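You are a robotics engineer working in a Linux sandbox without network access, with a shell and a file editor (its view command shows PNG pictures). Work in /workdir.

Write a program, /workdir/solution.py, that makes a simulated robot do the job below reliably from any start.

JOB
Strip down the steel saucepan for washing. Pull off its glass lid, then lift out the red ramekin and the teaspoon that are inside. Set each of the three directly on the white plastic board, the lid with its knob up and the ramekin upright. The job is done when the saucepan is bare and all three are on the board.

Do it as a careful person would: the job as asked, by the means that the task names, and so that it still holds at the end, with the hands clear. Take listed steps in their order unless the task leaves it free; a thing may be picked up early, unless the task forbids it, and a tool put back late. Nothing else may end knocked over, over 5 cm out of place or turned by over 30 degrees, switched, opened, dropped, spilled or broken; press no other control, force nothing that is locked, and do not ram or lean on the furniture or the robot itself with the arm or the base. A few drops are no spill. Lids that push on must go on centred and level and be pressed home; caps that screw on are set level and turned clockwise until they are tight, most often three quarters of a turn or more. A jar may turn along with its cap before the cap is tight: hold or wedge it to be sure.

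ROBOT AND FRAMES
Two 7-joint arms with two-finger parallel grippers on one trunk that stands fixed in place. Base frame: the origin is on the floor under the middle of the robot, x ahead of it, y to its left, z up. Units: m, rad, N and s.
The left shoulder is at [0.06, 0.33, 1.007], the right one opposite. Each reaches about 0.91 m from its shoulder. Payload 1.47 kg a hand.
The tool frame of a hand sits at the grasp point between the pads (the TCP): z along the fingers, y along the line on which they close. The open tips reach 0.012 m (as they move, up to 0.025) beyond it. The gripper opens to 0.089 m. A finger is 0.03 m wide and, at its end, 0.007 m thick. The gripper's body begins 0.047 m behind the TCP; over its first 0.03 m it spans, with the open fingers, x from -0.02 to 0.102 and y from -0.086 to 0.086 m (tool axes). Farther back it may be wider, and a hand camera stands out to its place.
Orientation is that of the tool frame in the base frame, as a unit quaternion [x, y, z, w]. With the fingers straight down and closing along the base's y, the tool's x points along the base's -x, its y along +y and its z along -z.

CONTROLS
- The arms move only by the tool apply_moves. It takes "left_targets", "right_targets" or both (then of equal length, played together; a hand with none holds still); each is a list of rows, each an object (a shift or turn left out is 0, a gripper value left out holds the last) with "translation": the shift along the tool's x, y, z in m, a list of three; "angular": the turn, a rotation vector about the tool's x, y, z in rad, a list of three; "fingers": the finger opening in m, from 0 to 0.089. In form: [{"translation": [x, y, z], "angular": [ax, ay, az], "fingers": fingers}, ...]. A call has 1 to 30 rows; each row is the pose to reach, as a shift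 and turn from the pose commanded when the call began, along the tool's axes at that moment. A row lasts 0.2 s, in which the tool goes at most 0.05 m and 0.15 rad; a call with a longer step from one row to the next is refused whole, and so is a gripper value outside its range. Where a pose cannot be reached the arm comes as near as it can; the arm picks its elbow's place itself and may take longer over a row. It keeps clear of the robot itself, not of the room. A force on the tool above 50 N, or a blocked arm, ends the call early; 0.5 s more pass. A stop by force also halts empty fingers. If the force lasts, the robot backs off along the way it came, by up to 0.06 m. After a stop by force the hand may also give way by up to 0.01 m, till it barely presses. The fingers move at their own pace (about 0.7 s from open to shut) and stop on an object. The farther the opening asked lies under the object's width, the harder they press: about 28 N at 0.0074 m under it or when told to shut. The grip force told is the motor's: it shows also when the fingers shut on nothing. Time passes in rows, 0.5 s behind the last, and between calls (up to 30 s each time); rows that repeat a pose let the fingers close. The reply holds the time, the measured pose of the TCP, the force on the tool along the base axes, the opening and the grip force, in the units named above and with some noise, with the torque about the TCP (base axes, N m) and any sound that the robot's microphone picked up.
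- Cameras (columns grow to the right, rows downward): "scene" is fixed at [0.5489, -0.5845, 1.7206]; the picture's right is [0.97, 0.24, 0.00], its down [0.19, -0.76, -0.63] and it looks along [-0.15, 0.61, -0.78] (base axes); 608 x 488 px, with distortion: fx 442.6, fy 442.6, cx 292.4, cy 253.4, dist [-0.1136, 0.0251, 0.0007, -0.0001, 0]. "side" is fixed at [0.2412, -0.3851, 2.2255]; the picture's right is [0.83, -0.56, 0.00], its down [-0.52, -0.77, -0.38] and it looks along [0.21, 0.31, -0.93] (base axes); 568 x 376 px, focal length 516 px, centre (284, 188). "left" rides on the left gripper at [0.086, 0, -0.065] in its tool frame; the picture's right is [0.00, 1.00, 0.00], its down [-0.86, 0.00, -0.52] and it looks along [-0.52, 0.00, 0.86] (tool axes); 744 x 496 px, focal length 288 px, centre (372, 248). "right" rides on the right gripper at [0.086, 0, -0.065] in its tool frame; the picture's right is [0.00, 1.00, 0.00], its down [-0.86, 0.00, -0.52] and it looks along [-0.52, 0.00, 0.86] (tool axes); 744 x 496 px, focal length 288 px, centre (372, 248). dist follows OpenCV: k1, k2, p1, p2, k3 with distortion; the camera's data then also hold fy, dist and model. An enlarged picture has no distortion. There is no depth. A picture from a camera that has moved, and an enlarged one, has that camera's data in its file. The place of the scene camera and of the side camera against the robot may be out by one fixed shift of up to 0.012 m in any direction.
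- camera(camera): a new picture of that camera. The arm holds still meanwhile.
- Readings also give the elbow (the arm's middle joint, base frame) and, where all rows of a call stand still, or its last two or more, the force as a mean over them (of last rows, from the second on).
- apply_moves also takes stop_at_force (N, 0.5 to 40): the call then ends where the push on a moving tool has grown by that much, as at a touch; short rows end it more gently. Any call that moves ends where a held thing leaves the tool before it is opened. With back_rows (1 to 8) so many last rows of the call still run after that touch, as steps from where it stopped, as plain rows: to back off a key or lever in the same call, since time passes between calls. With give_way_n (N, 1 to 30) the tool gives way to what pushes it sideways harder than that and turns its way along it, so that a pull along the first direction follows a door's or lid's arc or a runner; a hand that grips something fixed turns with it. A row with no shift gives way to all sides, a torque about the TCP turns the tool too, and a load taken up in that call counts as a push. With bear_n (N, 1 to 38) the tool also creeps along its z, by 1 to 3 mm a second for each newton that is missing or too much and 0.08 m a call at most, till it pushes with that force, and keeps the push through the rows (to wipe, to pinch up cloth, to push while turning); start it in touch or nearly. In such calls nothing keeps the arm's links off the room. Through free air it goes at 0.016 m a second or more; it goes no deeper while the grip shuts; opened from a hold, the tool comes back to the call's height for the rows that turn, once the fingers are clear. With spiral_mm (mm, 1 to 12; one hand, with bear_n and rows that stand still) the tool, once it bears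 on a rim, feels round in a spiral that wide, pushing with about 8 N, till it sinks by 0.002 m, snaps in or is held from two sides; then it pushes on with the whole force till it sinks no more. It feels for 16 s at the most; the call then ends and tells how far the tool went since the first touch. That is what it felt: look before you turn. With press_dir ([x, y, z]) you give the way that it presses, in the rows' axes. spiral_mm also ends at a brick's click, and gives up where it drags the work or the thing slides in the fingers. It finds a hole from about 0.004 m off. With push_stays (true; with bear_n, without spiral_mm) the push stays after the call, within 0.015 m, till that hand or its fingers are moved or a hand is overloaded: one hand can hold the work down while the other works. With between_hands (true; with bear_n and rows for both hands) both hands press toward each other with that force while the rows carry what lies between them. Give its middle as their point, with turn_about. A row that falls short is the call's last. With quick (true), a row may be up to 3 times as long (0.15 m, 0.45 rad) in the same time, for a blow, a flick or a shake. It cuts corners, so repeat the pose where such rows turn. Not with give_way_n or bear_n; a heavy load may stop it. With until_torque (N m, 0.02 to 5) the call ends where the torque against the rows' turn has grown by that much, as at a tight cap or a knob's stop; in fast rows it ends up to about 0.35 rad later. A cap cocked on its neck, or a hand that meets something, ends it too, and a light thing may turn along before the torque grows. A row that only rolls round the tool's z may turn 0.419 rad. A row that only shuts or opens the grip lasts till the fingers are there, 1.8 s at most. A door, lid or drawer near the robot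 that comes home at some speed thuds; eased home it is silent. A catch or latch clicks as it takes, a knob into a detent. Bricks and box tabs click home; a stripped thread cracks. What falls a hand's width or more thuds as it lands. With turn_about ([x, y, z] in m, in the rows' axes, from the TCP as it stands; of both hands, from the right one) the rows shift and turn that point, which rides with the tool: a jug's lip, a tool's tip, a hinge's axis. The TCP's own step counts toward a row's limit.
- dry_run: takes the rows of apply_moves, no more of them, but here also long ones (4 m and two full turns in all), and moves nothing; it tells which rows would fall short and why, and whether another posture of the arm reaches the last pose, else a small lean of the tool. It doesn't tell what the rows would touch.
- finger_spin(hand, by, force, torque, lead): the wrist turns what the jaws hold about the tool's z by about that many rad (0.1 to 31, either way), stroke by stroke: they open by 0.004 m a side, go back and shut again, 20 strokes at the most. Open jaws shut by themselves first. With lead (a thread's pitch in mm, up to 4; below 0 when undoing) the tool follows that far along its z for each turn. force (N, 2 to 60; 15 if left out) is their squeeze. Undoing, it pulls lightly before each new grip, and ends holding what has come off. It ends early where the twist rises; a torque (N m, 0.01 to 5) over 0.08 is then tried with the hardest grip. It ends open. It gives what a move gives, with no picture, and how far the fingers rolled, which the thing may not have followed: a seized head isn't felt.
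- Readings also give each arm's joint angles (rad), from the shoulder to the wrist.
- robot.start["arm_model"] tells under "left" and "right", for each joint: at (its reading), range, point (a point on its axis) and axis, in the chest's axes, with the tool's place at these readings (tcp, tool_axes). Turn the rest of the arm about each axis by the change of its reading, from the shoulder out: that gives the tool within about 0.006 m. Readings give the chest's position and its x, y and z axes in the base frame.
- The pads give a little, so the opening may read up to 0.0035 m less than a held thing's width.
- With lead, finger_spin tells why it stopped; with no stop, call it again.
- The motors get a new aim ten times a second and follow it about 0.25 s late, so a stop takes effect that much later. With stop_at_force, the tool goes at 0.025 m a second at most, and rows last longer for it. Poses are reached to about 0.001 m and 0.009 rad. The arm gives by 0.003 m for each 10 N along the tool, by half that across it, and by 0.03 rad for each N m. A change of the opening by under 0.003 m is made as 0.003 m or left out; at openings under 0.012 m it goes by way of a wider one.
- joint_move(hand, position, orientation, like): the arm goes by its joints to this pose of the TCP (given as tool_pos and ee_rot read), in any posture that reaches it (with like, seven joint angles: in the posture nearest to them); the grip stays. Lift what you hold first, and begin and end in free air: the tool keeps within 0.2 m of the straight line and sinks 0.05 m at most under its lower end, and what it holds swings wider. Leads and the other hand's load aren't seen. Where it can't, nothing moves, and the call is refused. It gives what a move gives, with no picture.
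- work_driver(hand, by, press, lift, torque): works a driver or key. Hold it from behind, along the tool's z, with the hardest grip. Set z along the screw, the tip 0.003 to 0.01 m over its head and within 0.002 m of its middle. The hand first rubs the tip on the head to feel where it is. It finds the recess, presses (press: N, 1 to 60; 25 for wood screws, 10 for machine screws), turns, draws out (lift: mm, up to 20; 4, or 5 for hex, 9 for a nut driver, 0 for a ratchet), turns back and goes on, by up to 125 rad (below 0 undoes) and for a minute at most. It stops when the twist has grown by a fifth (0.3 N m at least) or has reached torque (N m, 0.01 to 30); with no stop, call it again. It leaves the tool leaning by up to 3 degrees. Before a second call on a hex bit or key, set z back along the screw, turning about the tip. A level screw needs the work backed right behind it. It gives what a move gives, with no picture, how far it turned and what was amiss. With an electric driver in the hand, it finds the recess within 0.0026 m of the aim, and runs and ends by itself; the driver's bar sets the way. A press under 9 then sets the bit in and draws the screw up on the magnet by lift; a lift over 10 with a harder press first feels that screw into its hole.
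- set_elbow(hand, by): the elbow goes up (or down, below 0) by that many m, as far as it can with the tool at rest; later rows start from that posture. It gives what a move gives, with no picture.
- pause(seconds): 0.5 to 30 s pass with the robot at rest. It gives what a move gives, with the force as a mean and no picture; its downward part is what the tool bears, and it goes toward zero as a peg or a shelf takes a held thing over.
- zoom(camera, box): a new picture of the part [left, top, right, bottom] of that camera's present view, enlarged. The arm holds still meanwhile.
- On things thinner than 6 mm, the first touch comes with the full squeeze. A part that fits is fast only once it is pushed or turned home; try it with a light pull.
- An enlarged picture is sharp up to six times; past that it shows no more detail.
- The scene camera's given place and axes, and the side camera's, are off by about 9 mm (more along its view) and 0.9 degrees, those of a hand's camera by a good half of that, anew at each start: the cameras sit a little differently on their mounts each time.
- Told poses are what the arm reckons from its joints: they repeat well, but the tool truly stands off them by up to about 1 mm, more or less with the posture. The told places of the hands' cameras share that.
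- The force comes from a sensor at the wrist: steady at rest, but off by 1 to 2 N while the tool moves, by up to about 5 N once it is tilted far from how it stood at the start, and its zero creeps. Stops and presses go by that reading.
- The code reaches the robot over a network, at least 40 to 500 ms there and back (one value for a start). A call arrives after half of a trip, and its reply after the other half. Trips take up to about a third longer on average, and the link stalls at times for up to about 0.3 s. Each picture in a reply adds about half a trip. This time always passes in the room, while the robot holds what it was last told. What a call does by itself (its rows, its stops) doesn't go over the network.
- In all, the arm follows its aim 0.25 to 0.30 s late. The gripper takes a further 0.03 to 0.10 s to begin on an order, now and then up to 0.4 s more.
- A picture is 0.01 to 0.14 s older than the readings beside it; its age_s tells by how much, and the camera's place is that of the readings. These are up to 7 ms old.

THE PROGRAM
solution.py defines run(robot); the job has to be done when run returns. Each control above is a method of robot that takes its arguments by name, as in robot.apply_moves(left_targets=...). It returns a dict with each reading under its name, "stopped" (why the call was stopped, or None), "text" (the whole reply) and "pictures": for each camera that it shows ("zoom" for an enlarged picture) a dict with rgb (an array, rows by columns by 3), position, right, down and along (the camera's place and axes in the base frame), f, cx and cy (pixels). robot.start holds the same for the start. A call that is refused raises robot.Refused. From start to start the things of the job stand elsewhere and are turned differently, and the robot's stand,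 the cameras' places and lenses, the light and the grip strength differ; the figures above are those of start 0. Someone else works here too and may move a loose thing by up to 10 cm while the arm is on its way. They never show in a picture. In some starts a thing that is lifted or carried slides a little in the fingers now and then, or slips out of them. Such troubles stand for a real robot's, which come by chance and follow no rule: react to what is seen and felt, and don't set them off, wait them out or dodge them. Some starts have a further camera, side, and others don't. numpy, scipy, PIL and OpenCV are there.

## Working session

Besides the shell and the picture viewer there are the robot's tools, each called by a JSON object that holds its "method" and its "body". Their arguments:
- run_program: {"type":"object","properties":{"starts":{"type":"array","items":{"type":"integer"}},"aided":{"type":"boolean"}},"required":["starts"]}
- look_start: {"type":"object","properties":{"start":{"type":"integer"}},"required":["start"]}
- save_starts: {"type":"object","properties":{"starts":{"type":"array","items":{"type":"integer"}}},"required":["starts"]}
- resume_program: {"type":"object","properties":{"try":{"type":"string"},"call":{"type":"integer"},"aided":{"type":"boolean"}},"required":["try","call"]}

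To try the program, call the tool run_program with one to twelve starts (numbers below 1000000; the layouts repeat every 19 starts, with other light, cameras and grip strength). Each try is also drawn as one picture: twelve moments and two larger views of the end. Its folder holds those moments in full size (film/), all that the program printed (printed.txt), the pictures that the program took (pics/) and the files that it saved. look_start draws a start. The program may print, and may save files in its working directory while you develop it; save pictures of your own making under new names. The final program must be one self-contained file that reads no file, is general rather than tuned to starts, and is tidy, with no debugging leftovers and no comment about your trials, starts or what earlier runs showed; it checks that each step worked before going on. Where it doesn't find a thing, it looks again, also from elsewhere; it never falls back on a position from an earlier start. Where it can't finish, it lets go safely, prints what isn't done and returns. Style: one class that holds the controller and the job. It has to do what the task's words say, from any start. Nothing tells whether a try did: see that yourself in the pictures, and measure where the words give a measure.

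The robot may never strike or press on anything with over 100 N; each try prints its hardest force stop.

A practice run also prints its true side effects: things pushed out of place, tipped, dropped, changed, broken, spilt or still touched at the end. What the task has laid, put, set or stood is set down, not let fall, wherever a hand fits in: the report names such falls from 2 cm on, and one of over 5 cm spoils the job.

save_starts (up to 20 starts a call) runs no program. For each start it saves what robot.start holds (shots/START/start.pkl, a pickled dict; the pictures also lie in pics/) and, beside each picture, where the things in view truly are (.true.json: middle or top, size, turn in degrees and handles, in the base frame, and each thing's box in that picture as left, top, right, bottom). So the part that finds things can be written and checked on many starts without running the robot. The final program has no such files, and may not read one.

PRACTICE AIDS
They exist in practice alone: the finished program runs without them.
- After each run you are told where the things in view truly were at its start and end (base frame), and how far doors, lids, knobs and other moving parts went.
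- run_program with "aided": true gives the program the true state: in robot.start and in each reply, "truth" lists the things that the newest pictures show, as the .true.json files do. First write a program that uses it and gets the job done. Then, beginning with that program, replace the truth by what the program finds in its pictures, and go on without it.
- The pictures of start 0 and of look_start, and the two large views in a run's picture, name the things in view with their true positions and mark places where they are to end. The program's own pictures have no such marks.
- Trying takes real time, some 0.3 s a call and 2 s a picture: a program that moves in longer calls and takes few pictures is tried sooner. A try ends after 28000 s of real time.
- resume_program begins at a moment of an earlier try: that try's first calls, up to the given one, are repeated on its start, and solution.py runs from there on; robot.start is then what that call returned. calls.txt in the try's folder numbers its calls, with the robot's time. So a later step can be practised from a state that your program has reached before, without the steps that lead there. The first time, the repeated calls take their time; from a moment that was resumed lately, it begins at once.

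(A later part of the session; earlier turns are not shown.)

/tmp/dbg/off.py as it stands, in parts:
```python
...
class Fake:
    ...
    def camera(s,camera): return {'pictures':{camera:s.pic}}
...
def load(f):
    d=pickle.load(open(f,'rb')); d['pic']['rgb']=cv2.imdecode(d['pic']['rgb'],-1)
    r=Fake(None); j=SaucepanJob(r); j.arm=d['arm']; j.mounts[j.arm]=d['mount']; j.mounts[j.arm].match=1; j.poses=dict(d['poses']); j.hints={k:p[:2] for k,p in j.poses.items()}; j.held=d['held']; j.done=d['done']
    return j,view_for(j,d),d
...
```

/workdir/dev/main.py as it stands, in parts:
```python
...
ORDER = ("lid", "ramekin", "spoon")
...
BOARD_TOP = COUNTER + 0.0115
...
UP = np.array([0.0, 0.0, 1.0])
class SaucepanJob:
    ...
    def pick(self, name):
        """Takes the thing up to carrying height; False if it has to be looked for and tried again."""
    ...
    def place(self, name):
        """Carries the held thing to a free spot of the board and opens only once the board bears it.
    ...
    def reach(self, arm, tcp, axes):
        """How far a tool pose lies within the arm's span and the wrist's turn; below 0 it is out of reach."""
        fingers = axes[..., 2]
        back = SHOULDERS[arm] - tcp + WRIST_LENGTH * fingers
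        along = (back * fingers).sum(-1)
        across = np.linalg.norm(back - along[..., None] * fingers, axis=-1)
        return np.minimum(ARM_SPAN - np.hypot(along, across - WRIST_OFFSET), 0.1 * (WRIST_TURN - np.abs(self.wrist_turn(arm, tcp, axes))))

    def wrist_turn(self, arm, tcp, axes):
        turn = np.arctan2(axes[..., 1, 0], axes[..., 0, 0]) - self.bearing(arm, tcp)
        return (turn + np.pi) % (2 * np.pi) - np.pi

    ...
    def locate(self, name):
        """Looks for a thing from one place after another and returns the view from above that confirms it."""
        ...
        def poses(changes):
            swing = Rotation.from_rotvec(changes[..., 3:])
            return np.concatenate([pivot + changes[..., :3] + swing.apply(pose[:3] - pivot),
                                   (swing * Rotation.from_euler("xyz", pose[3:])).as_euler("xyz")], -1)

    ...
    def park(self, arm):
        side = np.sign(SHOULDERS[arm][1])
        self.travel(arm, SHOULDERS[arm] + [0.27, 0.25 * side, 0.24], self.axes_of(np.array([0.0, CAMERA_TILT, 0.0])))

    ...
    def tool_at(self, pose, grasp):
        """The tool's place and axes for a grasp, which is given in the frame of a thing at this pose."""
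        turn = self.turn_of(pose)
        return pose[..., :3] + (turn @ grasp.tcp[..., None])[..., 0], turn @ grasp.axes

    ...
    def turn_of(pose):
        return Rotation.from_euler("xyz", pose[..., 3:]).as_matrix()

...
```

{"method": "run_program", "body": {"starts": [62,63,64,65,66,67,68,69,70,71,72,73]}}

```text
start 62: the program ran to its end; ended at 147 s after 81 calls; force stops 0; side effects: none; picture: runs/026_start62/film.png
truly, at the start (base frame, m): saucepan lid middle [0.513, 0.25, 1.015], turned -90.0 degrees; plastic board middle [0.442, -0.241, 0.906], turned -5.0 degrees; ramekin middle [0.538, 0.25, 0.928], turned -90.0 degrees; teaspoon middle [0.483, 0.248, 0.912], turned -89.0 degrees; saucepan middle [0.513, 0.167, 0.949], turned -90.0 degrees; wire clamp bow middle [0.742, -0.067, 1.021], slid to 0.0015 (shut 0.0, open 0.009); wooden jar lid middle [0.75, -0.1, 1.021], turned to -0.0 degrees (shut 0.0, open 125.0); heap of mustard middle [0.695, -0.156, 0.927]; little mustard dish middle [0.695, -0.157, 0.918], turned -92.0 degrees; wire clamp lever middle [0.741, -0.063, 0.982], turned to -0.0 degrees (shut 0.0, open 155.0); utensil drawer middle [0.506, -0.2, 0.768], slid to 0.0 (shut 0.0, open 0.34); clip-top mustard jar middle [0.75, -0.099, 0.957], turned -76.0 degrees
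truly, at the end (base frame, m): saucepan lid middle [0.484, -0.262, 0.941], turned -165.0 degrees; plastic board middle [0.442, -0.241, 0.906], turned -5.0 degrees; ramekin middle [0.333, -0.299, 0.934], turned -100.0 degrees; teaspoon middle [0.358, -0.153, 0.918], turned -176.0 degrees; heap of mustard middle [0.695, -0.156, 0.927]; wooden jar lid middle [0.75, -0.1, 1.021], turned to -0.0 degrees (shut 0.0, open 125.0); wire clamp bow middle [0.742, -0.067, 1.021], slid to 0.0015 (shut 0.0, open 0.009); little mustard dish middle [0.695, -0.157, 0.918], turned -94.0 degrees; wire clamp loop middle [0.742, -0.068, 1.005], turned to -0.5 degrees (shut 0.0, open 235.0); wire clamp lever middle [0.741, -0.063, 0.982], turned to -0.0 degrees (shut 0.0, open 155.0); clip-top mustard jar middle [0.75, -0.099, 0.957], turned -76.0 degrees; frankfurter sausage middle [0.75, -0.203, 0.927]; hot dog bun middle [0.756, -0.21, 0.931]
truly, parts that move: wire clamp bow slides from 0 (shut) to 9 (open) mm: 1.5 at the start, 1.5 to 1.5 on the way, 1.5 at the end; wooden jar lid turns from 0 (shut) to 125 (open) degrees: -0 at the start, -0 to -0 on the way, -0 at the end; wire clamp lever turns from 0 (shut) to 155 (open) degrees: -0 at the start, -0 to -0 on the way, -0 at the end; utensil drawer slides from 0 (shut) to 340 (open) mm: 0 at the start, 0 to 0 on the way, 0 at the end; cutlery drawer slides from 0 (shut) to 340 (open) mm: 0 at the start, 0 to 0 on the way, 0 at the end; hob power key slides from 0 (shut) to 2 (open) mm: -0 at the start, -0 to -0 on the way, -0 at the end; wire clamp loop turns from 0 (shut) to 235 (open) degrees: -0.5 at the start, -0.5 to -0.5 on the way, -0.5 at the end
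Done: the saucepan is bare, and lid, ramekin and teaspoon are on the board.

start 63: the program ran to its end; ended at 171 s after 82 calls; force stops 0; side effects: none; picture: runs/026_start63/film.png
truly, at the start (base frame, m): saucepan lid middle [0.512, 0.2, 1.015], turned -90.0 degrees; plastic board middle [0.437, -0.283, 0.906], turned 172.0 degrees; ramekin middle [0.537, 0.2, 0.928], turned -90.0 degrees; teaspoon middle [0.483, 0.198, 0.912], turned -89.0 degrees; saucepan middle [0.512, 0.117, 0.949], turned -90.0 degrees; wire clamp bow middle [0.742, -0.117, 1.021], slid to 0.0015 (shut 0.0, open 0.009); wooden jar lid middle [0.75, -0.15, 1.021], turned to -0.0 degrees (shut 0.0, open 125.0); wire clamp lever middle [0.741, -0.113, 0.982], turned to -0.0 degrees (shut 0.0, open 155.0); heap of mustard middle [0.695, -0.206, 0.927]; little mustard dish middle [0.695, -0.207, 0.918], turned -92.0 degrees
truly, at the end (base frame, m): saucepan lid middle [0.48, -0.294, 0.941], turned -119.0 degrees; plastic board middle [0.437, -0.283, 0.906], turned 172.0 degrees; ramekin middle [0.329, -0.332, 0.934], turned -75.0 degrees; teaspoon middle [0.359, -0.183, 0.918], turned 179.0 degrees; heap of mustard middle [0.695, -0.206, 0.927]; wooden jar lid middle [0.75, -0.15, 1.021], turned to -0.0 degrees (shut 0.0, open 125.0); little mustard dish middle [0.695, -0.207, 0.918], turned -94.0 degrees; wire clamp loop middle [0.742, -0.118, 1.005], turned to -0.5 degrees (shut 0.0, open 235.0); wire clamp lever middle [0.741, -0.113, 0.982], turned to -0.0 degrees (shut 0.0, open 155.0); clip-top mustard jar middle [0.75, -0.149, 0.957], turned -76.0 degrees; frankfurter sausage middle [0.75, -0.253, 0.927]; hot dog bun middle [0.756, -0.26,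 0.931]
truly, parts that move: wire clamp bow slides from 0 (shut) to 9 (open) mm: 1.5 at the start, 1.5 to 1.5 on the way, 1.5 at the end; wooden jar lid turns from 0 (shut) to 125 (open) degrees: -0 at the start, -0 to -0 on the way, -0 at the end; wire clamp lever turns from 0 (shut) to 155 (open) degrees: -0 at the start, -0 to -0 on the way, -0 at the end; cutlery drawer slides from 0 (shut) to 340 (open) mm: 0 at the start, 0 to 0 on the way, 0 at the end; utensil drawer slides from 0 (shut) to 340 (open) mm: 0 at the start, 0 to 0 on the way, 0 at the end; wire clamp loop turns from 0 (shut) to 235 (open) degrees: -0.5 at the start, -0.5 to -0.5 on the way, -0.5 at the end; hob power key slides from 0 (shut) to 2 (open) mm: -0 at the start, -0 to -0 on the way, -0 at the end
Done: the saucepan is bare, and lid, ramekin and teaspoon are on the board.

start 64: the program ran to its end; ended at 162 s after 81 calls; force stops 0; side effects: none; picture: runs/026_start64/film.png
truly, at the start (base frame, m): saucepan lid middle [0.563, 0.25, 1.015], turned -90.0 degrees; plastic board middle [0.485, -0.177, 0.906], turned -175.0 degrees; ramekin middle [0.588, 0.25, 0.928], turned -90.0 degrees; teaspoon middle [0.533, 0.248, 0.912], turned -89.0 degrees; saucepan middle [0.563, 0.167, 0.949], turned -90.0 degrees
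truly, at the end (base frame, m): saucepan lid middle [0.531, -0.189, 0.941], turned -164.0 degrees; plastic board middle [0.485, -0.177, 0.906], turned -175.0 degrees; ramekin middle [0.389, -0.252, 0.934], turned -103.0 degrees; teaspoon middle [0.386, -0.107, 0.918], turned -165.0 degrees; wire clamp bow middle [0.792, -0.067, 1.021], slid to 0.0015 (shut 0.0, open 0.009); wooden jar lid middle [0.8, -0.1, 1.021], turned to -0.0 degrees (shut 0.0, open 125.0); heap of mustard middle [0.745, -0.156, 0.927]; wire clamp loop middle [0.792, -0.068, 1.005], turned to -0.5 degrees (shut 0.0, open 235.0); little mustard dish middle [0.745, -0.157, 0.918], turned -94.0 degrees; wire clamp lever middle [0.791, -0.063, 0.982], turned to -0.0 degrees (shut 0.0, open 155.0); clip-top mustard jar middle [0.8, -0.099, 0.957], turned -76.0 degrees; saucepan middle [0.563, 0.167, 0.949], turned -90.0 degrees; frankfurter sausage middle [0.8, -0.203, 0.927]; hot dog bun middle [0.806, -0.21, 0.931]
truly, parts that move: cutlery drawer slides from 0 (shut) to 340 (open) mm: 0 at the start, 0 to 0 on the way, 0 at the end; wire clamp bow slides from 0 (shut) to 9 (open) mm: 1.5 at the start, 1.5 to 1.5 on the way, 1.5 at the end; wooden jar lid turns from 0 (shut) to 125 (open) degrees: -0 at the start, -0 to -0 on the way, -0 at the end; wire clamp lever turns from 0 (shut) to 155 (open) degrees: -0 at the start, -0 to -0 on the way, -0 at the end; utensil drawer slides from 0 (shut) to 340 (open) mm: 0 at the start, 0 to 0 on the way, 0 at the end; wire clamp loop turns from 0 (shut) to 235 (open) degrees: -0.5 at the start, -0.5 to -0.5 on the way, -0.5 at the end
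Done: the saucepan is bare, and lid, ramekin and teaspoon are on the board.

start 65: the program ran to its end; ended at 171 s after 81 calls; force stops 0; side effects: none; picture: runs/026_start65/film.png
truly, at the start (base frame, m): saucepan lid middle [0.613, 0.25, 1.015], turned -90.0 degrees; plastic board middle [0.551, -0.162, 0.906], turned -178.0 degrees; ramekin middle [0.638, 0.25, 0.928], turned -90.0 degrees; teaspoon middle [0.583, 0.248, 0.912], turned -89.0 degrees; saucepan middle [0.613, 0.167, 0.949], turned -90.0 degrees
truly, at the end (base frame, m): saucepan lid middle [0.589, -0.175, 0.941], turned -166.0 degrees; plastic board middle [0.551, -0.162, 0.906], turned -178.0 degrees; ramekin middle [0.442, -0.233, 0.934], turned -68.0 degrees; teaspoon middle [0.455, -0.081, 0.918], turned -168.0 degrees; wire clamp bow middle [0.842, -0.067, 1.021], slid to 0.0015 (shut 0.0, open 0.009); wooden jar lid middle [0.85, -0.1, 1.021], turned to -0.0 degrees (shut 0.0, open 125.0); wire clamp loop middle [0.842, -0.068, 1.005], turned to -0.5 degrees (shut 0.0, open 235.0); heap of mustard middle [0.795, -0.157, 0.927]; little mustard dish middle [0.795, -0.157, 0.918], turned -94.0 degrees; wire clamp lever middle [0.841, -0.063, 0.982], turned to -0.0 degrees (shut 0.0, open 155.0); clip-top mustard jar middle [0.85, -0.099, 0.957], turned -76.0 degrees; utensil drawer middle [0.606, -0.2, 0.768], slid to 0.0 (shut 0.0, open 0.34); saucepan middle [0.613, 0.167, 0.949], turned -90.0 degrees; frankfurter sausage middle [0.85, -0.203, 0.927]; hot dog bun middle [0.856, -0.21, 0.931]
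truly, parts that move: cutlery drawer slides from 0 (shut) to 340 (open) mm: 0 at the start, 0 to 0 on the way, 0 at the end; wire clamp bow slides from 0 (shut) to 9 (open) mm: 1.5 at the start, 1.5 to 1.5 on the way, 1.5 at the end; wooden jar lid turns from 0 (shut) to 125 (open) degrees: -0 at the start, -0 to -0 on the way, -0 at the end; wire clamp lever turns from 0 (shut) to 155 (open) degrees: -0 at the start, -0 to -0 on the way, -0 at the end; utensil drawer slides from 0 (shut) to 340 (open) mm: 0 at the start, 0 to 0 on the way, 0 at the end; wire clamp loop turns from 0 (shut) to 235 (open) degrees: -0.5 at the start, -0.5 to -0.5 on the way, -0.5 at the end
Done: the saucepan is bare, and lid, ramekin and teaspoon are on the board.

start 66: the program ran to its end; ended at 142 s after 82 calls; force stops 0; side effects: none; picture: runs/026_start66/film.png
truly, at the start (base frame, m): saucepan lid middle [0.563, 0.3, 1.015], turned -90.0 degrees; plastic board middle [0.499, -0.137, 0.906], turned 179.0 degrees; ramekin middle [0.588, 0.3, 0.928], turned -90.0 degrees; teaspoon middle [0.533, 0.298, 0.912], turned -89.0 degrees
truly, at the end (base frame, m): saucepan lid middle [0.538, -0.153, 0.941], turned -95.0 degrees; plastic board middle [0.499, -0.138, 0.906], turned 179.0 degrees; ramekin middle [0.391, -0.202, 0.934], turned -34.0 degrees; teaspoon middle [0.407, -0.053, 0.918], turned -170.0 degrees; wire clamp bow middle [0.792, -0.017, 1.021], slid to 0.0015 (shut 0.0, open 0.009); wooden jar lid middle [0.8, -0.05, 1.021], turned to -0.0 degrees (shut 0.0, open 125.0); heap of mustard middle [0.745, -0.106, 0.927]; wire clamp loop middle [0.792, -0.018, 1.005], turned to -0.5 degrees (shut 0.0, open 235.0); little mustard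 dish middle [0.745, -0.107, 0.918], turned -95.0 degrees; wire clamp lever middle [0.791, -0.013, 0.982], turned to -0.0 degrees (shut 0.0, open 155.0); clip-top mustard jar middle [0.8, -0.049, 0.957], turned -76.0 degrees; utensil drawer middle [0.556, -0.15, 0.768], slid to 0.0 (shut 0.0, open 0.34); frankfurter sausage middle [0.8, -0.153, 0.927]; hot dog bun middle [0.806, -0.16, 0.931]; saucepan middle [0.563, 0.217, 0.949], turned -90.0 degrees
truly, parts that move: cutlery drawer slides from 0 (shut) to 340 (open) mm: 0 at the start, 0 to 0 on the way, 0 at the end; wire clamp bow slides from 0 (shut) to 9 (open) mm: 1.5 at the start, 1.5 to 1.5 on the way, 1.5 at the end; wooden jar lid turns from 0 (shut) to 125 (open) degrees: -0 at the start, -0 to -0 on the way, -0 at the end; wire clamp lever turns from 0 (shut) to 155 (open) degrees: -0 at the start, -0 to -0 on the way, -0 at the end; utensil drawer slides from 0 (shut) to 340 (open) mm: 0 at the start, 0 to 0 on the way, 0 at the end; wire clamp loop turns from 0 (shut) to 235 (open) degrees: -0.5 at the start, -0.5 to -0.5 on the way, -0.5 at the end
Done: the saucepan is bare, and lid, ramekin and teaspoon are on the board.

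start 67: the program ran to its end; ended at 166 s after 81 calls; force stops 0; side effects: none; picture: runs/026_start67/film.png
truly, at the start (base frame, m): saucepan lid middle [0.512, 0.3, 1.015], turned -90.0 degrees; plastic board middle [0.435, -0.177, 0.906], turned 4.0 degrees; ramekin middle [0.537, 0.3, 0.928], turned -90.0 degrees; teaspoon middle [0.483, 0.298, 0.912], turned -89.0 degrees; saucepan middle [0.512, 0.217, 0.949], turned -90.0 degrees
truly, at the end (base frame, m): saucepan lid middle [0.478, -0.158, 0.941], turned 157.0 degrees; plastic board middle [0.435, -0.177, 0.906], turned 4.0 degrees; ramekin middle [0.327, -0.119, 0.934], turned -97.0 degrees; teaspoon middle [0.365, -0.238, 0.918], turned 147.0 degrees; heap of mustard middle [0.667, -0.122, 0.927]; little mustard dish middle [0.668, -0.122, 0.918], turned -10.0 degrees; wire clamp bow middle [0.742, -0.017, 1.021], slid to 0.0015 (shut 0.0, open 0.009); wooden jar lid middle [0.75, -0.05, 1.021], turned to -0.0 degrees (shut 0.0, open 125.0); wire clamp loop middle [0.742, -0.018, 1.005], turned to -0.5 degrees (shut 0.0, open 235.0); wire clamp lever middle [0.741, -0.013, 0.982], turned to -0.0 degrees (shut 0.0, open 155.0); clip-top mustard jar middle [0.75, -0.049, 0.957], turned -76.0 degrees; frankfurter sausage middle [0.75, -0.153, 0.927]; hot dog bun middle [0.756, -0.16, 0.931]
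truly, parts that move: cutlery drawer slides from 0 (shut) to 340 (open) mm: 0 at the start, 0 to 0 on the way, 0 at the end; wire clamp bow slides from 0 (shut) to 9 (open) mm: 1.5 at the start, 1.5 to 1.5 on the way, 1.5 at the end; wooden jar lid turns from 0 (shut) to 125 (open) degrees: -0 at the start, -0 to -0 on the way, -0 at the end; wire clamp lever turns from 0 (shut) to 155 (open) degrees: -0 at the start, -0 to -0 on the way, -0 at the end; wire clamp loop turns from 0 (shut) to 235 (open) degrees: -0.5 at the start, -0.5 to -0.5 on the way, -0.5 at the end; hob power key slides from 0 (shut) to 2 (open) mm: -0 at the start, -0 to -0 on the way, -0 at the end
Done: the saucepan is bare, and lid, ramekin and teaspoon are on the board.

start 68: the program ran to its end; ended at 162 s after 82 calls; force stops 0; side effects: none; picture: runs/026_start68/film.png
truly, at the start (base frame, m): saucepan lid middle [0.563, 0.3, 1.015], turned -90.0 degrees; plastic board middle [0.486, -0.164, 0.906], turned 172.0 degrees; ramekin middle [0.588, 0.3, 0.928], turned -90.0 degrees; teaspoon middle [0.533, 0.298, 0.912], turned -89.0 degrees; saucepan middle [0.563, 0.217, 0.949], turned -90.0 degrees
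truly, at the end (base frame, m): saucepan lid middle [0.528, -0.183, 0.941], turned -109.0 degrees; plastic board middle [0.486, -0.164, 0.906], turned 172.0 degrees; ramekin middle [0.377, -0.215, 0.934], turned -91.0 degrees; teaspoon middle [0.408, -0.069, 0.918], turned -178.0 degrees; heap of mustard middle [0.745, -0.106, 0.927]; wire clamp bow middle [0.792, -0.017, 1.021], slid to 0.0015 (shut 0.0, open 0.009); wooden jar lid middle [0.8, -0.05, 1.021], turned to -0.0 degrees (shut 0.0, open 125.0); little mustard dish middle [0.745, -0.107, 0.918], turned -94.0 degrees; wire clamp loop middle [0.792, -0.018, 1.005], turned to -0.5 degrees (shut 0.0, open 235.0); wire clamp lever middle [0.791, -0.013, 0.982], turned to -0.0 degrees (shut 0.0, open 155.0); clip-top mustard jar middle [0.8, -0.049, 0.957], turned -76.0 degrees; frankfurter sausage middle [0.8, -0.153, 0.927]; hot dog bun middle [0.806, -0.16, 0.931]
truly, parts that move: cutlery drawer slides from 0 (shut) to 340 (open) mm: 0 at the start, 0 to 0 on the way, 0 at the end; wooden jar lid turns from 0 (shut) to 125 (open) degrees: -0 at the start, -0 to -0 on the way, -0 at the end; wire clamp lever turns from 0 (shut) to 155 (open) degrees: -0 at the start, -0 to -0 on the way, -0 at the end; utensil drawer slides from 0 (shut) to 340 (open) mm: 0 at the start, 0 to 0 on the way, 0 at the end; wire clamp bow slides from 0 (shut) to 9 (open) mm: 1.5 at the start, 1.5 to 1.5 on the way, 1.5 at the end; wire clamp loop turns from 0 (shut) to 235 (open) degrees: -0.5 at the start, -0.5 to -0.5 on the way, -0.5 at the end; hob power key slides from 0 (shut) to 2 (open) mm: -0 at the start, -0 to -0 on the way, -0 at the end
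Done: the saucepan is bare, and lid, ramekin and teaspoon are on the board.

start 69: the program ran to its end; ended at 168 s after 94 calls; force stops 0; side effects: none; picture: runs/026_start69/film.png
truly, at the start (base frame, m): saucepan lid middle [0.512, 0.25, 1.015], turned -90.0 degrees; plastic board middle [0.432, -0.261, 0.905], turned -92.0 degrees; ramekin middle [0.537, 0.25, 0.928], turned -90.0 degrees; teaspoon middle [0.483, 0.248, 0.912], turned -89.0 degrees; saucepan middle [0.512, 0.167, 0.949], turned -90.0 degrees; wire clamp bow middle [0.742, -0.067, 1.021], slid to 0.0015 (shut 0.0, open 0.009)
truly, at the end (base frame, m): saucepan lid middle [0.405, -0.305, 0.94], turned -166.0 degrees; plastic board middle [0.432, -0.261, 0.905], turned -92.0 degrees; ramekin middle [0.366, -0.154, 0.934], turned -88.0 degrees; teaspoon middle [0.506, -0.171, 0.918], turned -84.0 degrees; heap of mustard middle [0.695, -0.156, 0.927]; little mustard dish middle [0.695, -0.157, 0.918], turned -91.0 degrees; wooden jar lid middle [0.75, -0.1, 1.021], turned to -0.0 degrees (shut 0.0, open 125.0); wire clamp bow middle [0.742, -0.067, 1.021], slid to 0.0015 (shut 0.0, open 0.009); wire clamp lever middle [0.741, -0.063, 0.982], turned to -0.0 degrees (shut 0.0, open 155.0); clip-top mustard jar middle [0.75, -0.099, 0.957], turned -76.0 degrees; frankfurter sausage middle [0.75, -0.203, 0.927]; hot dog bun middle [0.756, -0.21, 0.931]
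truly, parts that move: wire clamp bow slides from 0 (shut) to 9 (open) mm: 1.5 at the start, 1.5 to 1.5 on the way, 1.5 at the end; cutlery drawer slides from 0 (shut) to 340 (open) mm: 0 at the start, 0 to 0 on the way, 0 at the end; wooden jar lid turns from 0 (shut) to 125 (open) degrees: -0 at the start, -0 to -0 on the way, -0 at the end; utensil drawer slides from 0 (shut) to 340 (open) mm: 0 at the start, 0 to 0 on the way, 0 at the end; wire clamp lever turns from 0 (shut) to 155 (open) degrees: -0 at the start, -0 to -0 on the way, -0 at the end; hob power key slides from 0 (shut) to 2 (open) mm: -0 at the start, -0 to -0 on the way, -0 at the end
Done: the saucepan is bare, and lid, ramekin and teaspoon are on the board.

start 70: the program ran to its end; ended at 164 s after 81 calls; force stops 0; side effects: none; picture: runs/026_start70/film.png
truly, at the start (base frame, m): saucepan lid middle [0.513, 0.25, 1.015], turned -90.0 degrees; plastic board middle [0.439, -0.229, 0.906], turned -174.0 degrees; ramekin middle [0.538, 0.25, 0.928], turned -90.0 degrees; teaspoon middle [0.483, 0.248, 0.912], turned -89.0 degrees; saucepan middle [0.513, 0.167, 0.949], turned -90.0 degrees
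truly, at the end (base frame, m): saucepan lid middle [0.479, -0.24, 0.941], turned -85.0 degrees; plastic board middle [0.439, -0.229, 0.906], turned -174.0 degrees; ramekin middle [0.339, -0.306, 0.934], turned -83.0 degrees; teaspoon middle [0.335, -0.156, 0.918], turned -166.0 degrees; heap of mustard middle [0.695, -0.156, 0.927]; wire clamp bow middle [0.742, -0.067, 1.021], slid to 0.0015 (shut 0.0, open 0.009); wooden jar lid middle [0.75, -0.1, 1.021], turned to -0.0 degrees (shut 0.0, open 125.0); little mustard dish middle [0.695, -0.157, 0.918], turned -96.0 degrees; wire clamp loop middle [0.742, -0.068, 1.005], turned to -0.5 degrees (shut 0.0, open 235.0); wire clamp lever middle [0.741, -0.063, 0.982], turned to -0.0 degrees (shut 0.0, open 155.0); clip-top mustard jar middle [0.75, -0.099, 0.957], turned -76.0 degrees; frankfurter sausage middle [0.75, -0.203, 0.927]; hot dog bun middle [0.756, -0.21, 0.931]
truly, parts that move: cutlery drawer slides from 0 (shut) to 340 (open) mm: 0 at the start, 0 to 0 on the way, 0 at the end; wooden jar lid turns from 0 (shut) to 125 (open) degrees: -0 at the start, -0 to -0 on the way, -0 at the end; wire clamp lever turns from 0 (shut) to 155 (open) degrees: -0 at the start, -0 to -0 on the way, -0 at the end; utensil drawer slides from 0 (shut) to 340 (open) mm: 0 at the start, 0 to 0 on the way, 0 at the end; wire clamp bow slides from 0 (shut) to 9 (open) mm: 1.5 at the start, 1.5 to 1.5 on the way, 1.5 at the end; wire clamp loop turns from 0 (shut) to 235 (open) degrees: -0.5 at the start, -0.5 to -0.5 on the way, -0.5 at the end; hob power key slides from 0 (shut) to 2 (open) mm: -0 at the start, -0 to -0 on the way, -0 at the end
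Done: the saucepan is bare, and lid, ramekin and teaspoon are on the board.

start 71: the program ran to its end; ended at 150 s after 82 calls; force stops 0; side effects: none; picture: runs/026_start71/film.png
truly, at the start (base frame, m): saucepan lid middle [0.563, 0.25, 1.015], turned -90.0 degrees; plastic board middle [0.488, -0.161, 0.906], turned 1.0 degrees; ramekin middle [0.588, 0.25, 0.928], turned -90.0 degrees; teaspoon middle [0.533, 0.248, 0.912], turned -89.0 degrees; saucepan middle [0.563, 0.167, 0.949], turned -90.0 degrees; wire clamp bow middle [0.792, -0.067, 1.021], slid to 0.0015 (shut 0.0, open 0.009)
truly, at the end (base frame, m): saucepan lid middle [0.531, -0.177, 0.941], turned -104.0 degrees; plastic board middle [0.488, -0.161, 0.906], turned 1.0 degrees; ramekin middle [0.385, -0.229, 0.934], turned -78.0 degrees; teaspoon middle [0.395, -0.08, 0.918], turned -168.0 degrees; wire clamp bow middle [0.792, -0.067, 1.021], slid to 0.0015 (shut 0.0, open 0.009); wooden jar lid middle [0.8, -0.1, 1.021], turned to -0.0 degrees (shut 0.0, open 125.0); wire clamp loop middle [0.792, -0.068, 1.005], turned to -0.5 degrees (shut 0.0, open 235.0); heap of mustard middle [0.745, -0.156, 0.927]; little mustard dish middle [0.745, -0.157, 0.918], turned -94.0 degrees; wire clamp lever middle [0.791, -0.063, 0.982], turned to -0.0 degrees (shut 0.0, open 155.0); clip-top mustard jar middle [0.8, -0.099, 0.957], turned -76.0 degrees; saucepan middle [0.563, 0.167, 0.949], turned -90.0 degrees; utensil drawer middle [0.556, -0.2, 0.768], slid to 0.0 (shut 0.0, open 0.34); frankfurter sausage middle [0.8, -0.203, 0.927]; hot dog bun middle [0.806, -0.21, 0.931]
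truly, parts that move: wire clamp bow slides from 0 (shut) to 9 (open) mm: 1.5 at the start, 1.5 to 1.5 on the way, 1.5 at the end; cutlery drawer slides from 0 (shut) to 340 (open) mm: 0 at the start, 0 to 0 on the way, 0 at the end; wooden jar lid turns from 0 (shut) to 125 (open) degrees: -0 at the start, -0 to -0 on the way, -0 at the end; wire clamp lever turns from 0 (shut) to 155 (open) degrees: -0 at the start, -0 to -0 on the way, -0 at the end; wire clamp loop turns from 0 (shut) to 235 (open) degrees: -0.5 at the start, -0.5 to -0.5 on the way, -0.5 at the end; utensil drawer slides from 0 (shut) to 340 (open) mm: 0 at the start, 0 to 0 on the way, 0 at the end
Done: the saucepan is bare, and lid, ramekin and teaspoon are on the board.

start 72: the program ran to its end; ended at 164 s after 82 calls; force stops 0; side effects: none; picture: runs/026_start72/film.png
truly, at the start (base frame, m): saucepan lid middle [0.612, 0.2, 1.015], turned -90.0 degrees; plastic board middle [0.508, -0.334, 0.905], turned -99.0 degrees; ramekin middle [0.637, 0.2, 0.928], turned -90.0 degrees; teaspoon middle [0.583, 0.198, 0.912], turned -89.0 degrees; saucepan middle [0.612, 0.117, 0.949], turned -90.0 degrees
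truly, at the end (base frame, m): saucepan lid middle [0.475, -0.378, 0.94], turned -138.0 degrees; plastic board middle [0.508, -0.334, 0.905], turned -99.0 degrees; ramekin middle [0.509, -0.236, 0.934], turned -79.0 degrees; teaspoon middle [0.429, -0.217, 0.918], turned 77.0 degrees; heap of mustard middle [0.795, -0.206, 0.927]; little mustard dish middle [0.795, -0.207, 0.918], turned -91.0 degrees; utensil drawer middle [0.606, -0.25, 0.768], slid to 0.0 (shut 0.0, open 0.34); wooden jar lid middle [0.85, -0.15, 1.021], turned to -0.0 degrees (shut 0.0, open 125.0); wire clamp bow middle [0.842, -0.117, 1.021], slid to 0.0015 (shut 0.0, open 0.009); wire clamp lever middle [0.841, -0.113, 0.982], turned to -0.0 degrees (shut 0.0, open 155.0)
truly, parts that move: cutlery drawer slides from 0 (shut) to 340 (open) mm: 0 at the start, 0 to 0 on the way, 0 at the end; utensil drawer slides from 0 (shut) to 340 (open) mm: 0 at the start, 0 to 0 on the way, 0 at the end; wooden jar lid turns from 0 (shut) to 125 (open) degrees: -0 at the start, -0 to -0 on the way, -0 at the end; wire clamp bow slides from 0 (shut) to 9 (open) mm: 1.5 at the start, 1.5 to 1.5 on the way, 1.5 at the end; wire clamp lever turns from 0 (shut) to 155 (open) degrees: -0 at the start, -0 to -0 on the way, -0 at the end; hob power key slides from 0 (shut) to 2 (open) mm: -0 at the start, -0 to -0 on the way, -0 at the end; wire clamp loop turns from 0 (shut) to 235 (open) degrees: -0.3 at the start, -0.3 to -0.3 on the way, -0.3 at the end
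Done: the saucepan is bare, and lid, ramekin and teaspoon are on the board.

start 73: the program ran to its end; ended at 173 s after 82 calls; force stops 0; side effects: none; picture: runs/026_start73/film.png
truly, at the start (base frame, m): saucepan lid middle [0.513, 0.25, 1.015], turned -90.0 degrees; plastic board middle [0.408, -0.227, 0.905], turned -95.0 degrees; ramekin middle [0.538, 0.25, 0.928], turned -90.0 degrees; teaspoon middle [0.483, 0.248, 0.912], turned -89.0 degrees; wire clamp bow middle [0.742, -0.067, 1.021], slid to 0.0015 (shut 0.0, open 0.009); wooden jar lid middle [0.75, -0.1, 1.021], turned to -0.0 degrees (shut 0.0, open 125.0); wire clamp lever middle [0.741, -0.063, 0.982], turned to -0.0 degrees (shut 0.0, open 155.0); heap of mustard middle [0.695, -0.157, 0.927]; saucepan middle [0.513, 0.167, 0.949], turned -90.0 degrees; little mustard dish middle [0.695, -0.157, 0.918], turned -91.0 degrees; clip-top mustard jar middle [0.75, -0.099, 0.957], turned -76.0 degrees; utensil drawer middle [0.506, -0.2, 0.768], slid to 0.0 (shut 0.0, open 0.34)
truly, at the end (base frame, m): saucepan lid middle [0.386, -0.266, 0.94], turned -169.0 degrees; plastic board middle [0.408, -0.227, 0.905], turned -95.0 degrees; ramekin middle [0.347, -0.117, 0.934], turned -67.0 degrees; teaspoon middle [0.494, -0.14, 0.918], turned 95.0 degrees; heap of mustard middle [0.695, -0.157, 0.927]; little mustard dish middle [0.695, -0.157, 0.918], turned -91.0 degrees; wooden jar lid middle [0.75, -0.1, 1.021], turned to -0.0 degrees (shut 0.0, open 125.0); utensil drawer middle [0.506, -0.2, 0.768], slid to 0.0 (shut 0.0, open 0.34); wire clamp lever middle [0.741, -0.063, 0.982], turned to -0.0 degrees (shut 0.0, open 155.0); clip-top mustard jar middle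 [0.75, -0.099, 0.957], turned -76.0 degrees
truly, parts that move: wire clamp bow slides from 0 (shut) to 9 (open) mm: 1.5 at the start, 1.5 to 1.5 on the way, 1.5 at the end; wooden jar lid turns from 0 (shut) to 125 (open) degrees: -0 at the start, -0 to -0 on the way, -0 at the end; wire clamp lever turns from 0 (shut) to 155 (open) degrees: -0 at the start, -0 to -0 on the way, -0 at the end; utensil drawer slides from 0 (shut) to 340 (open) mm: 0 at the start, 0 to 0 on the way, 0 at the end; cutlery drawer slides from 0 (shut) to 340 (open) mm: 0 at the start, 0 to 0 on the way, 0 at the end; wire clamp loop turns from 0 (shut) to 235 (open) degrees: -0.3 at the start, -0.3 to -0.3 on the way, -0.3 at the end
Done: the saucepan is bare, and lid, ramekin and teaspoon are on the board.
```

View /workdir/runs/026_start67/film.png

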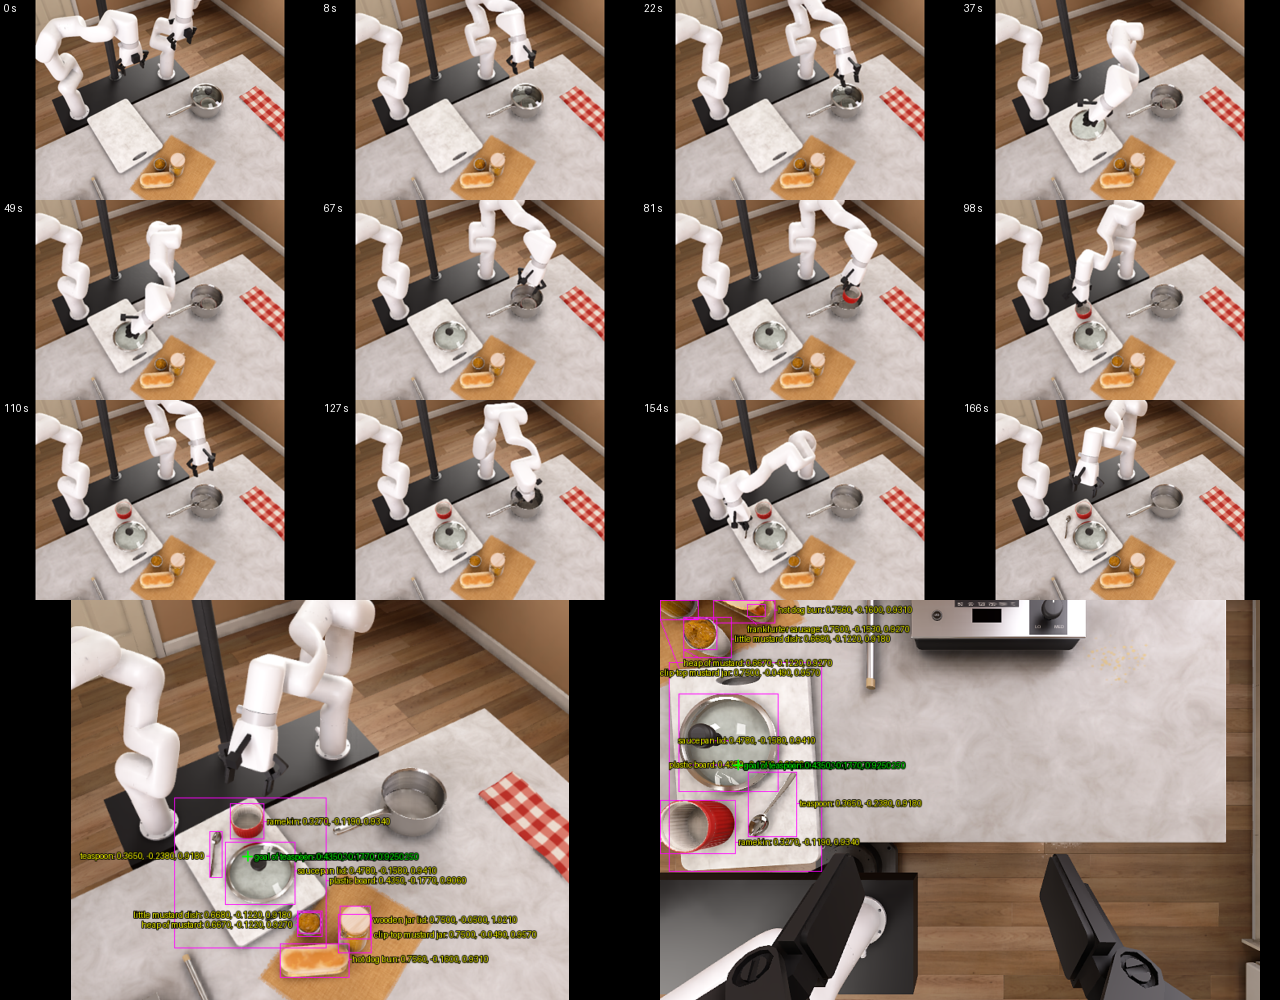

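```bash
cd /workdir; ls runs/026_start67/film runs/026_start67/pics | tr '\n' ' '; cat > /tmp/t27.py <<'E'
import glob,pickle,numpy as np
for r in sorted(glob.glob('runs/0[12]*')):
    out=[]
    for f in sorted(glob.glob(r+'/*.pkl')):
        d=pickle.load(open(f,'rb'))
        if 'little mustard dish' in d.get('fresh',()):
            t=d['truth']['little mustard dish']; out.append((f.split('/')[-1][:-4],round(d['read']['time']),t['centre'][:2],t['yaw']))
    if out and (max(o[3] for o in out)-min(o[3] for o in out)>12):
        b=d['truth']['plastic board']; l=d['truth']['saucepan lid']
        print(r,'board',b['centre'][:2],b['yaw'],'lid',l['centre'][:2]); print('   ',' '.join('%s@%d:%d'%(o[0][:2]+o[0][3:4]+o[0].split('_')[-1][:3],o[1],o[3]) for o in out), out[0][2],out[-1][2])
E
python3 /tmp/t27.py
```

```text
runs/026_start67/film: 00_0s.png 01_8s.png 02_22s.png 03_37s.png 04_49s.png 05_67s.png 06_81s.png 07_98s.png 08_110s.png 09_127s.png 10_154s.png 11_166s.png  runs/026_start67/pics: 000_left.json 000_left.png 000_right.json 000_right.png 000_scene.json 000_scene.png 000_side.json 000_side.png 002_scene.json 002_scene.png 005_left.json 005_left.png 006_scene.json 006_scene.png 008_left.json 008_left.png 011_left.json 011_left.png 013_left.json 013_left.png 018_left.json 018_left.png 025_left.json 025_left.png 027_left.json 027_left.png 040_left.json 040_left.png 042_left.json 042_left.png 045_left.json 045_left.png 050_left.json 050_left.png 056_left.json 056_left.png 059_left.json 059_left.png 071_left.json 071_left.png 074_left.json 074_left.png 077_left.json 077_left.png 082_left.json 082_left.png 091_left.json 091_left.png 093_left.json 093_left.png 104_left.json 104_left.png runs/022_start5 board [0.442, -0.241] -5.0 lid [0.481, -0.262]
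    02lboa@10:-92 06slid@32:-92 07slat@37:-92 08lboa@53:45 13slat@82:143 14lboa@98:-73 18lboa@140:45 21alat@158:-77 22sspo@172:162 23slat@175:173 24lboa@191:173 [0.695, -0.157] [0.712, -0.15]
runs/024_start9 board [0.499, -0.137] 179.0 lid [0.544, -0.15]
    02lboa@10:-92 06slid@27:-92 07slat@31:-92 08lboa@46:-94 12lboa@80:-9 13lram@81:98 17sspo@115:-117 18slat@119:7 19lboa@133:-168 [0.745, -0.107] [0.75, -0.097]
```

```bash
cd /workdir; cat > dev/dish.py <<'E'

class Dish(SaucepanJob):
    want = None
    def plan_spot(s, name, grasp, arm):
        if s.want is None: return super().plan_spot(name, grasp, arm)
        b = s.poses['board']; ax = s.turn_of(b); ax = ax * np.sign(ax[0, 0])
        p = np.r_[b[:2] + (ax @ [*s.want, 0])[:2], BOARD_TOP, 0, 0, 0]
        c = np.tile(p, (72, 1)); c[:, 5] = np.radians(np.arange(72) * 5)
        tcp, axes = s.tool_at(c, grasp); r = s.reach(arm, tcp + UP * 0.11, axes)
        k = (np.minimum(r, 0.06) - 0.01 * s.wrist_turn(arm, tcp, axes) ** 2).argmax(); return r[k], c[k]
    def choose_arm(s, name): pass
    def dish(s):
        o = s.robot.camera(camera='scene'); t = [t for t in o['truth'] if t['name'] == 'little mustard dish']
        return (t[0]['yaw'], *t[0]['centre'][:2]) if t else None
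    def watch(s, tag):
        a = [s.dish()]
        for _ in range(2): s.robot.pause(seconds=4); a.append(s.dish())
        print(tag, [x and int(x[0]) for x in a], a[-1] and a[-1][1:])
    def run(s):
        s.park('right'); s.locate('pan'); s.hints.update({n: s.poses['pan'][:2] for n in ORDER}); s.locate('board'); s.watch('none')
        for s.want in [(0.044, 0.017), (-0.044, 0.017), (0.044, -0.017), (-0.044, -0.017), (0.044, 0.0), (0.0, 0.0), (0.044, 0.022), (-0.044, 0.0)]:
            s.locate('lid')
            if s.pick('lid'): s.place('lid')
            s.park('left'); s.watch(s.want)
def run(robot): Dish(robot).run()
E
cat dev/main.py dev/dish.py > solution.py
```

```text
(no output)
```

{"method": "run_program", "body": {"starts": [67,5,9], "aided": true}}

```text
start 67: the program ran to its end; ended at 438 s after 224 calls; force stops 0; side effects: none; picture: runs/027_start67/film.png
truly, at the start (base frame, m): saucepan lid middle [0.512, 0.3, 1.015], turned -90.0 degrees; plastic board middle [0.435, -0.177, 0.906], turned 4.0 degrees; ramekin middle [0.537, 0.3, 0.928], turned -90.0 degrees; teaspoon middle [0.483, 0.298, 0.912], turned -89.0 degrees; saucepan middle [0.512, 0.217, 0.949], turned -90.0 degrees
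truly, at the end (base frame, m): saucepan lid middle [0.392, -0.18, 0.941], turned -160.0 degrees; plastic board middle [0.436, -0.178, 0.906], turned 3.0 degrees; ramekin middle [0.538, 0.3, 0.928], turned -90.0 degrees; teaspoon middle [0.483, 0.298, 0.912], turned -89.0 degrees
truly, parts that move: cutlery drawer slides from 0 (shut) to 340 (open) mm: 0 at the start, 0 to 0 on the way, 0 at the end; wire clamp bow slides from 0 (shut) to 9 (open) mm: 1.5 at the start, 1.5 to 1.5 on the way, 1.5 at the end; wooden jar lid turns from 0 (shut) to 125 (open) degrees: -0 at the start, -0 to -0 on the way, -0 at the end; wire clamp lever turns from 0 (shut) to 155 (open) degrees: -0 at the start, -0 to -0 on the way, -0 at the end; wire clamp loop turns from 0 (shut) to 235 (open) degrees: -0.5 at the start, -0.5 to -0.5 on the way, -0.5 at the end; hob power key slides from 0 (shut) to 2 (open) mm: -0 at the start, -0 to -0 on the way, -0 at the end
none [-92, -92, -92] (0.695, -0.107)
(0.044, 0.017) [None, None, None] None
(-0.044, 0.017) [None, None, None] None
(0.044, -0.017) [None, None, None] None
(-0.044, -0.017) [None, None, None] None
(0.044, 0.0) [None, None, None] None
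(0.0, 0.0) [None, None, None] None
(0.044, 0.022) [None, None, None] None
(-0.044, 0.0) [None, None, None] None

start 5: the program ran to its end; ended at 384 s after 221 calls; force stops 0; side effects: saucepan lid was dropped, not set down; saucepan lid was let fall 10 cm into its place; picture: runs/027_start5/film.png
truly, at the start (base frame, m): saucepan lid middle [0.513, 0.25, 1.015], turned -90.0 degrees; plastic board middle [0.442, -0.241, 0.906], turned -5.0 degrees; ramekin middle [0.538, 0.25, 0.928], turned -90.0 degrees; teaspoon middle [0.483, 0.248, 0.912], turned -89.0 degrees; saucepan middle [0.513, 0.167, 0.949], turned -90.0 degrees; wire clamp bow middle [0.742, -0.067, 1.021], slid to 0.0015 (shut 0.0, open 0.009); wooden jar lid middle [0.75, -0.1, 1.021], turned to -0.0 degrees (shut 0.0, open 125.0); wire clamp lever middle [0.741, -0.063, 0.982], turned to -0.0 degrees (shut 0.0, open 155.0); heap of mustard middle [0.695, -0.156, 0.927]
truly, at the end (base frame, m): saucepan lid middle [0.396, -0.238, 0.941], turned -145.0 degrees; plastic board middle [0.443, -0.242, 0.906], turned -5.0 degrees; ramekin middle [0.538, 0.25, 0.928], turned -90.0 degrees; teaspoon middle [0.483, 0.248, 0.912], turned -89.0 degrees
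truly, parts that move: wire clamp bow slides from 0 (shut) to 9 (open) mm: 1.5 at the start, 1.5 to 1.5 on the way, 1.5 at the end; wooden jar lid turns from 0 (shut) to 125 (open) degrees: -0 at the start, -0 to -0 on the way, -0 at the end; wire clamp lever turns from 0 (shut) to 155 (open) degrees: -0 at the start, -0 to -0 on the way, -0 at the end; cutlery drawer slides from 0 (shut) to 340 (open) mm: 0 at the start, 0 to 0 on the way, 0 at the end; wire clamp loop turns from 0 (shut) to 235 (open) degrees: -0.5 at the start, -0.5 to -0.5 on the way, -0.5 at the end; hob power key slides from 0 (shut) to 2 (open) mm: -0 at the start, -0 to -0 on the way, -0 at the end
none [-92, -92, -92] (0.695, -0.157)
(0.044, 0.017) [None, None, None] None
(-0.044, 0.017) [None, None, None] None
(0.044, -0.017) [None, None, None] None
(-0.044, -0.017) [None, None, None] None
(0.044, 0.0) [None, None, None] None
(0.0, 0.0) [None, None, None] None
(0.044, 0.022) [None, None, None] None
(-0.044, 0.0) [None, None, None] None

start 9: the program ran to its end; ended at 404 s after 235 calls; force stops 0; side effects: none; picture: runs/027_start9/film.png
truly, at the start (base frame, m): saucepan lid middle [0.563, 0.3, 1.015], turned -90.0 degrees; plastic board middle [0.499, -0.137, 0.906], turned 179.0 degrees; ramekin middle [0.588, 0.3, 0.928], turned -90.0 degrees; teaspoon middle [0.533, 0.298, 0.912], turned -89.0 degrees; saucepan middle [0.563, 0.217, 0.949], turned -90.0 degrees
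truly, at the end (base frame, m): saucepan lid middle [0.456, -0.14, 0.941], turned -134.0 degrees; plastic board middle [0.499, -0.137, 0.906], turned 179.0 degrees; ramekin middle [0.588, 0.3, 0.928], turned -90.0 degrees; teaspoon middle [0.533, 0.298, 0.912], turned -89.0 degrees
truly, parts that move: cutlery drawer slides from 0 (shut) to 340 (open) mm: 0 at the start, 0 to 0 on the way, 0 at the end; wooden jar lid turns from 0 (shut) to 125 (open) degrees: -0 at the start, -0 to -0 on the way, -0 at the end; utensil drawer slides from 0 (shut) to 340 (open) mm: 0 at the start, 0 to 0 on the way, 0 at the end; wire clamp bow slides from 0 (shut) to 9 (open) mm: 1.5 at the start, 1.5 to 1.5 on the way, 1.5 at the end; wire clamp loop turns from 0 (shut) to 235 (open) degrees: -0.5 at the start, -0.5 to -0.5 on the way, -0.5 at the end; wire clamp lever turns from 0 (shut) to 155 (open) degrees: -0 at the start, -0 to -0 on the way, -0 at the end; hob power key slides from 0 (shut) to 2 (open) mm: -0 at the start, -0 to -0 on the way, -0 at the end
none [-92, -92, -92] (0.745, -0.107)
(0.044, 0.017) [None, None, None] None
(-0.044, 0.017) [None, None, None] None
(0.044, -0.017) [None, None, None] None
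(-0.044, -0.017) [None, None, None] None
(0.044, 0.0) [None, None, None] None
(0.0, 0.0) [None, None, None] None
(0.044, 0.022) [None, None, None] None
(-0.044, 0.0) [None, None, None] None
```

```bash
cd /workdir; sed -i "s/camera(camera='scene')/camera(camera='left')/; s/s.park('left'); s.watch(s.want)/s.look(s.poses['board'][:2] + [0.1, 0.03], 0.37); s.watch(s.want)/" dev/dish.py; cat dev/main.py dev/dish.py > solution.py
```

```text
(no output)
```

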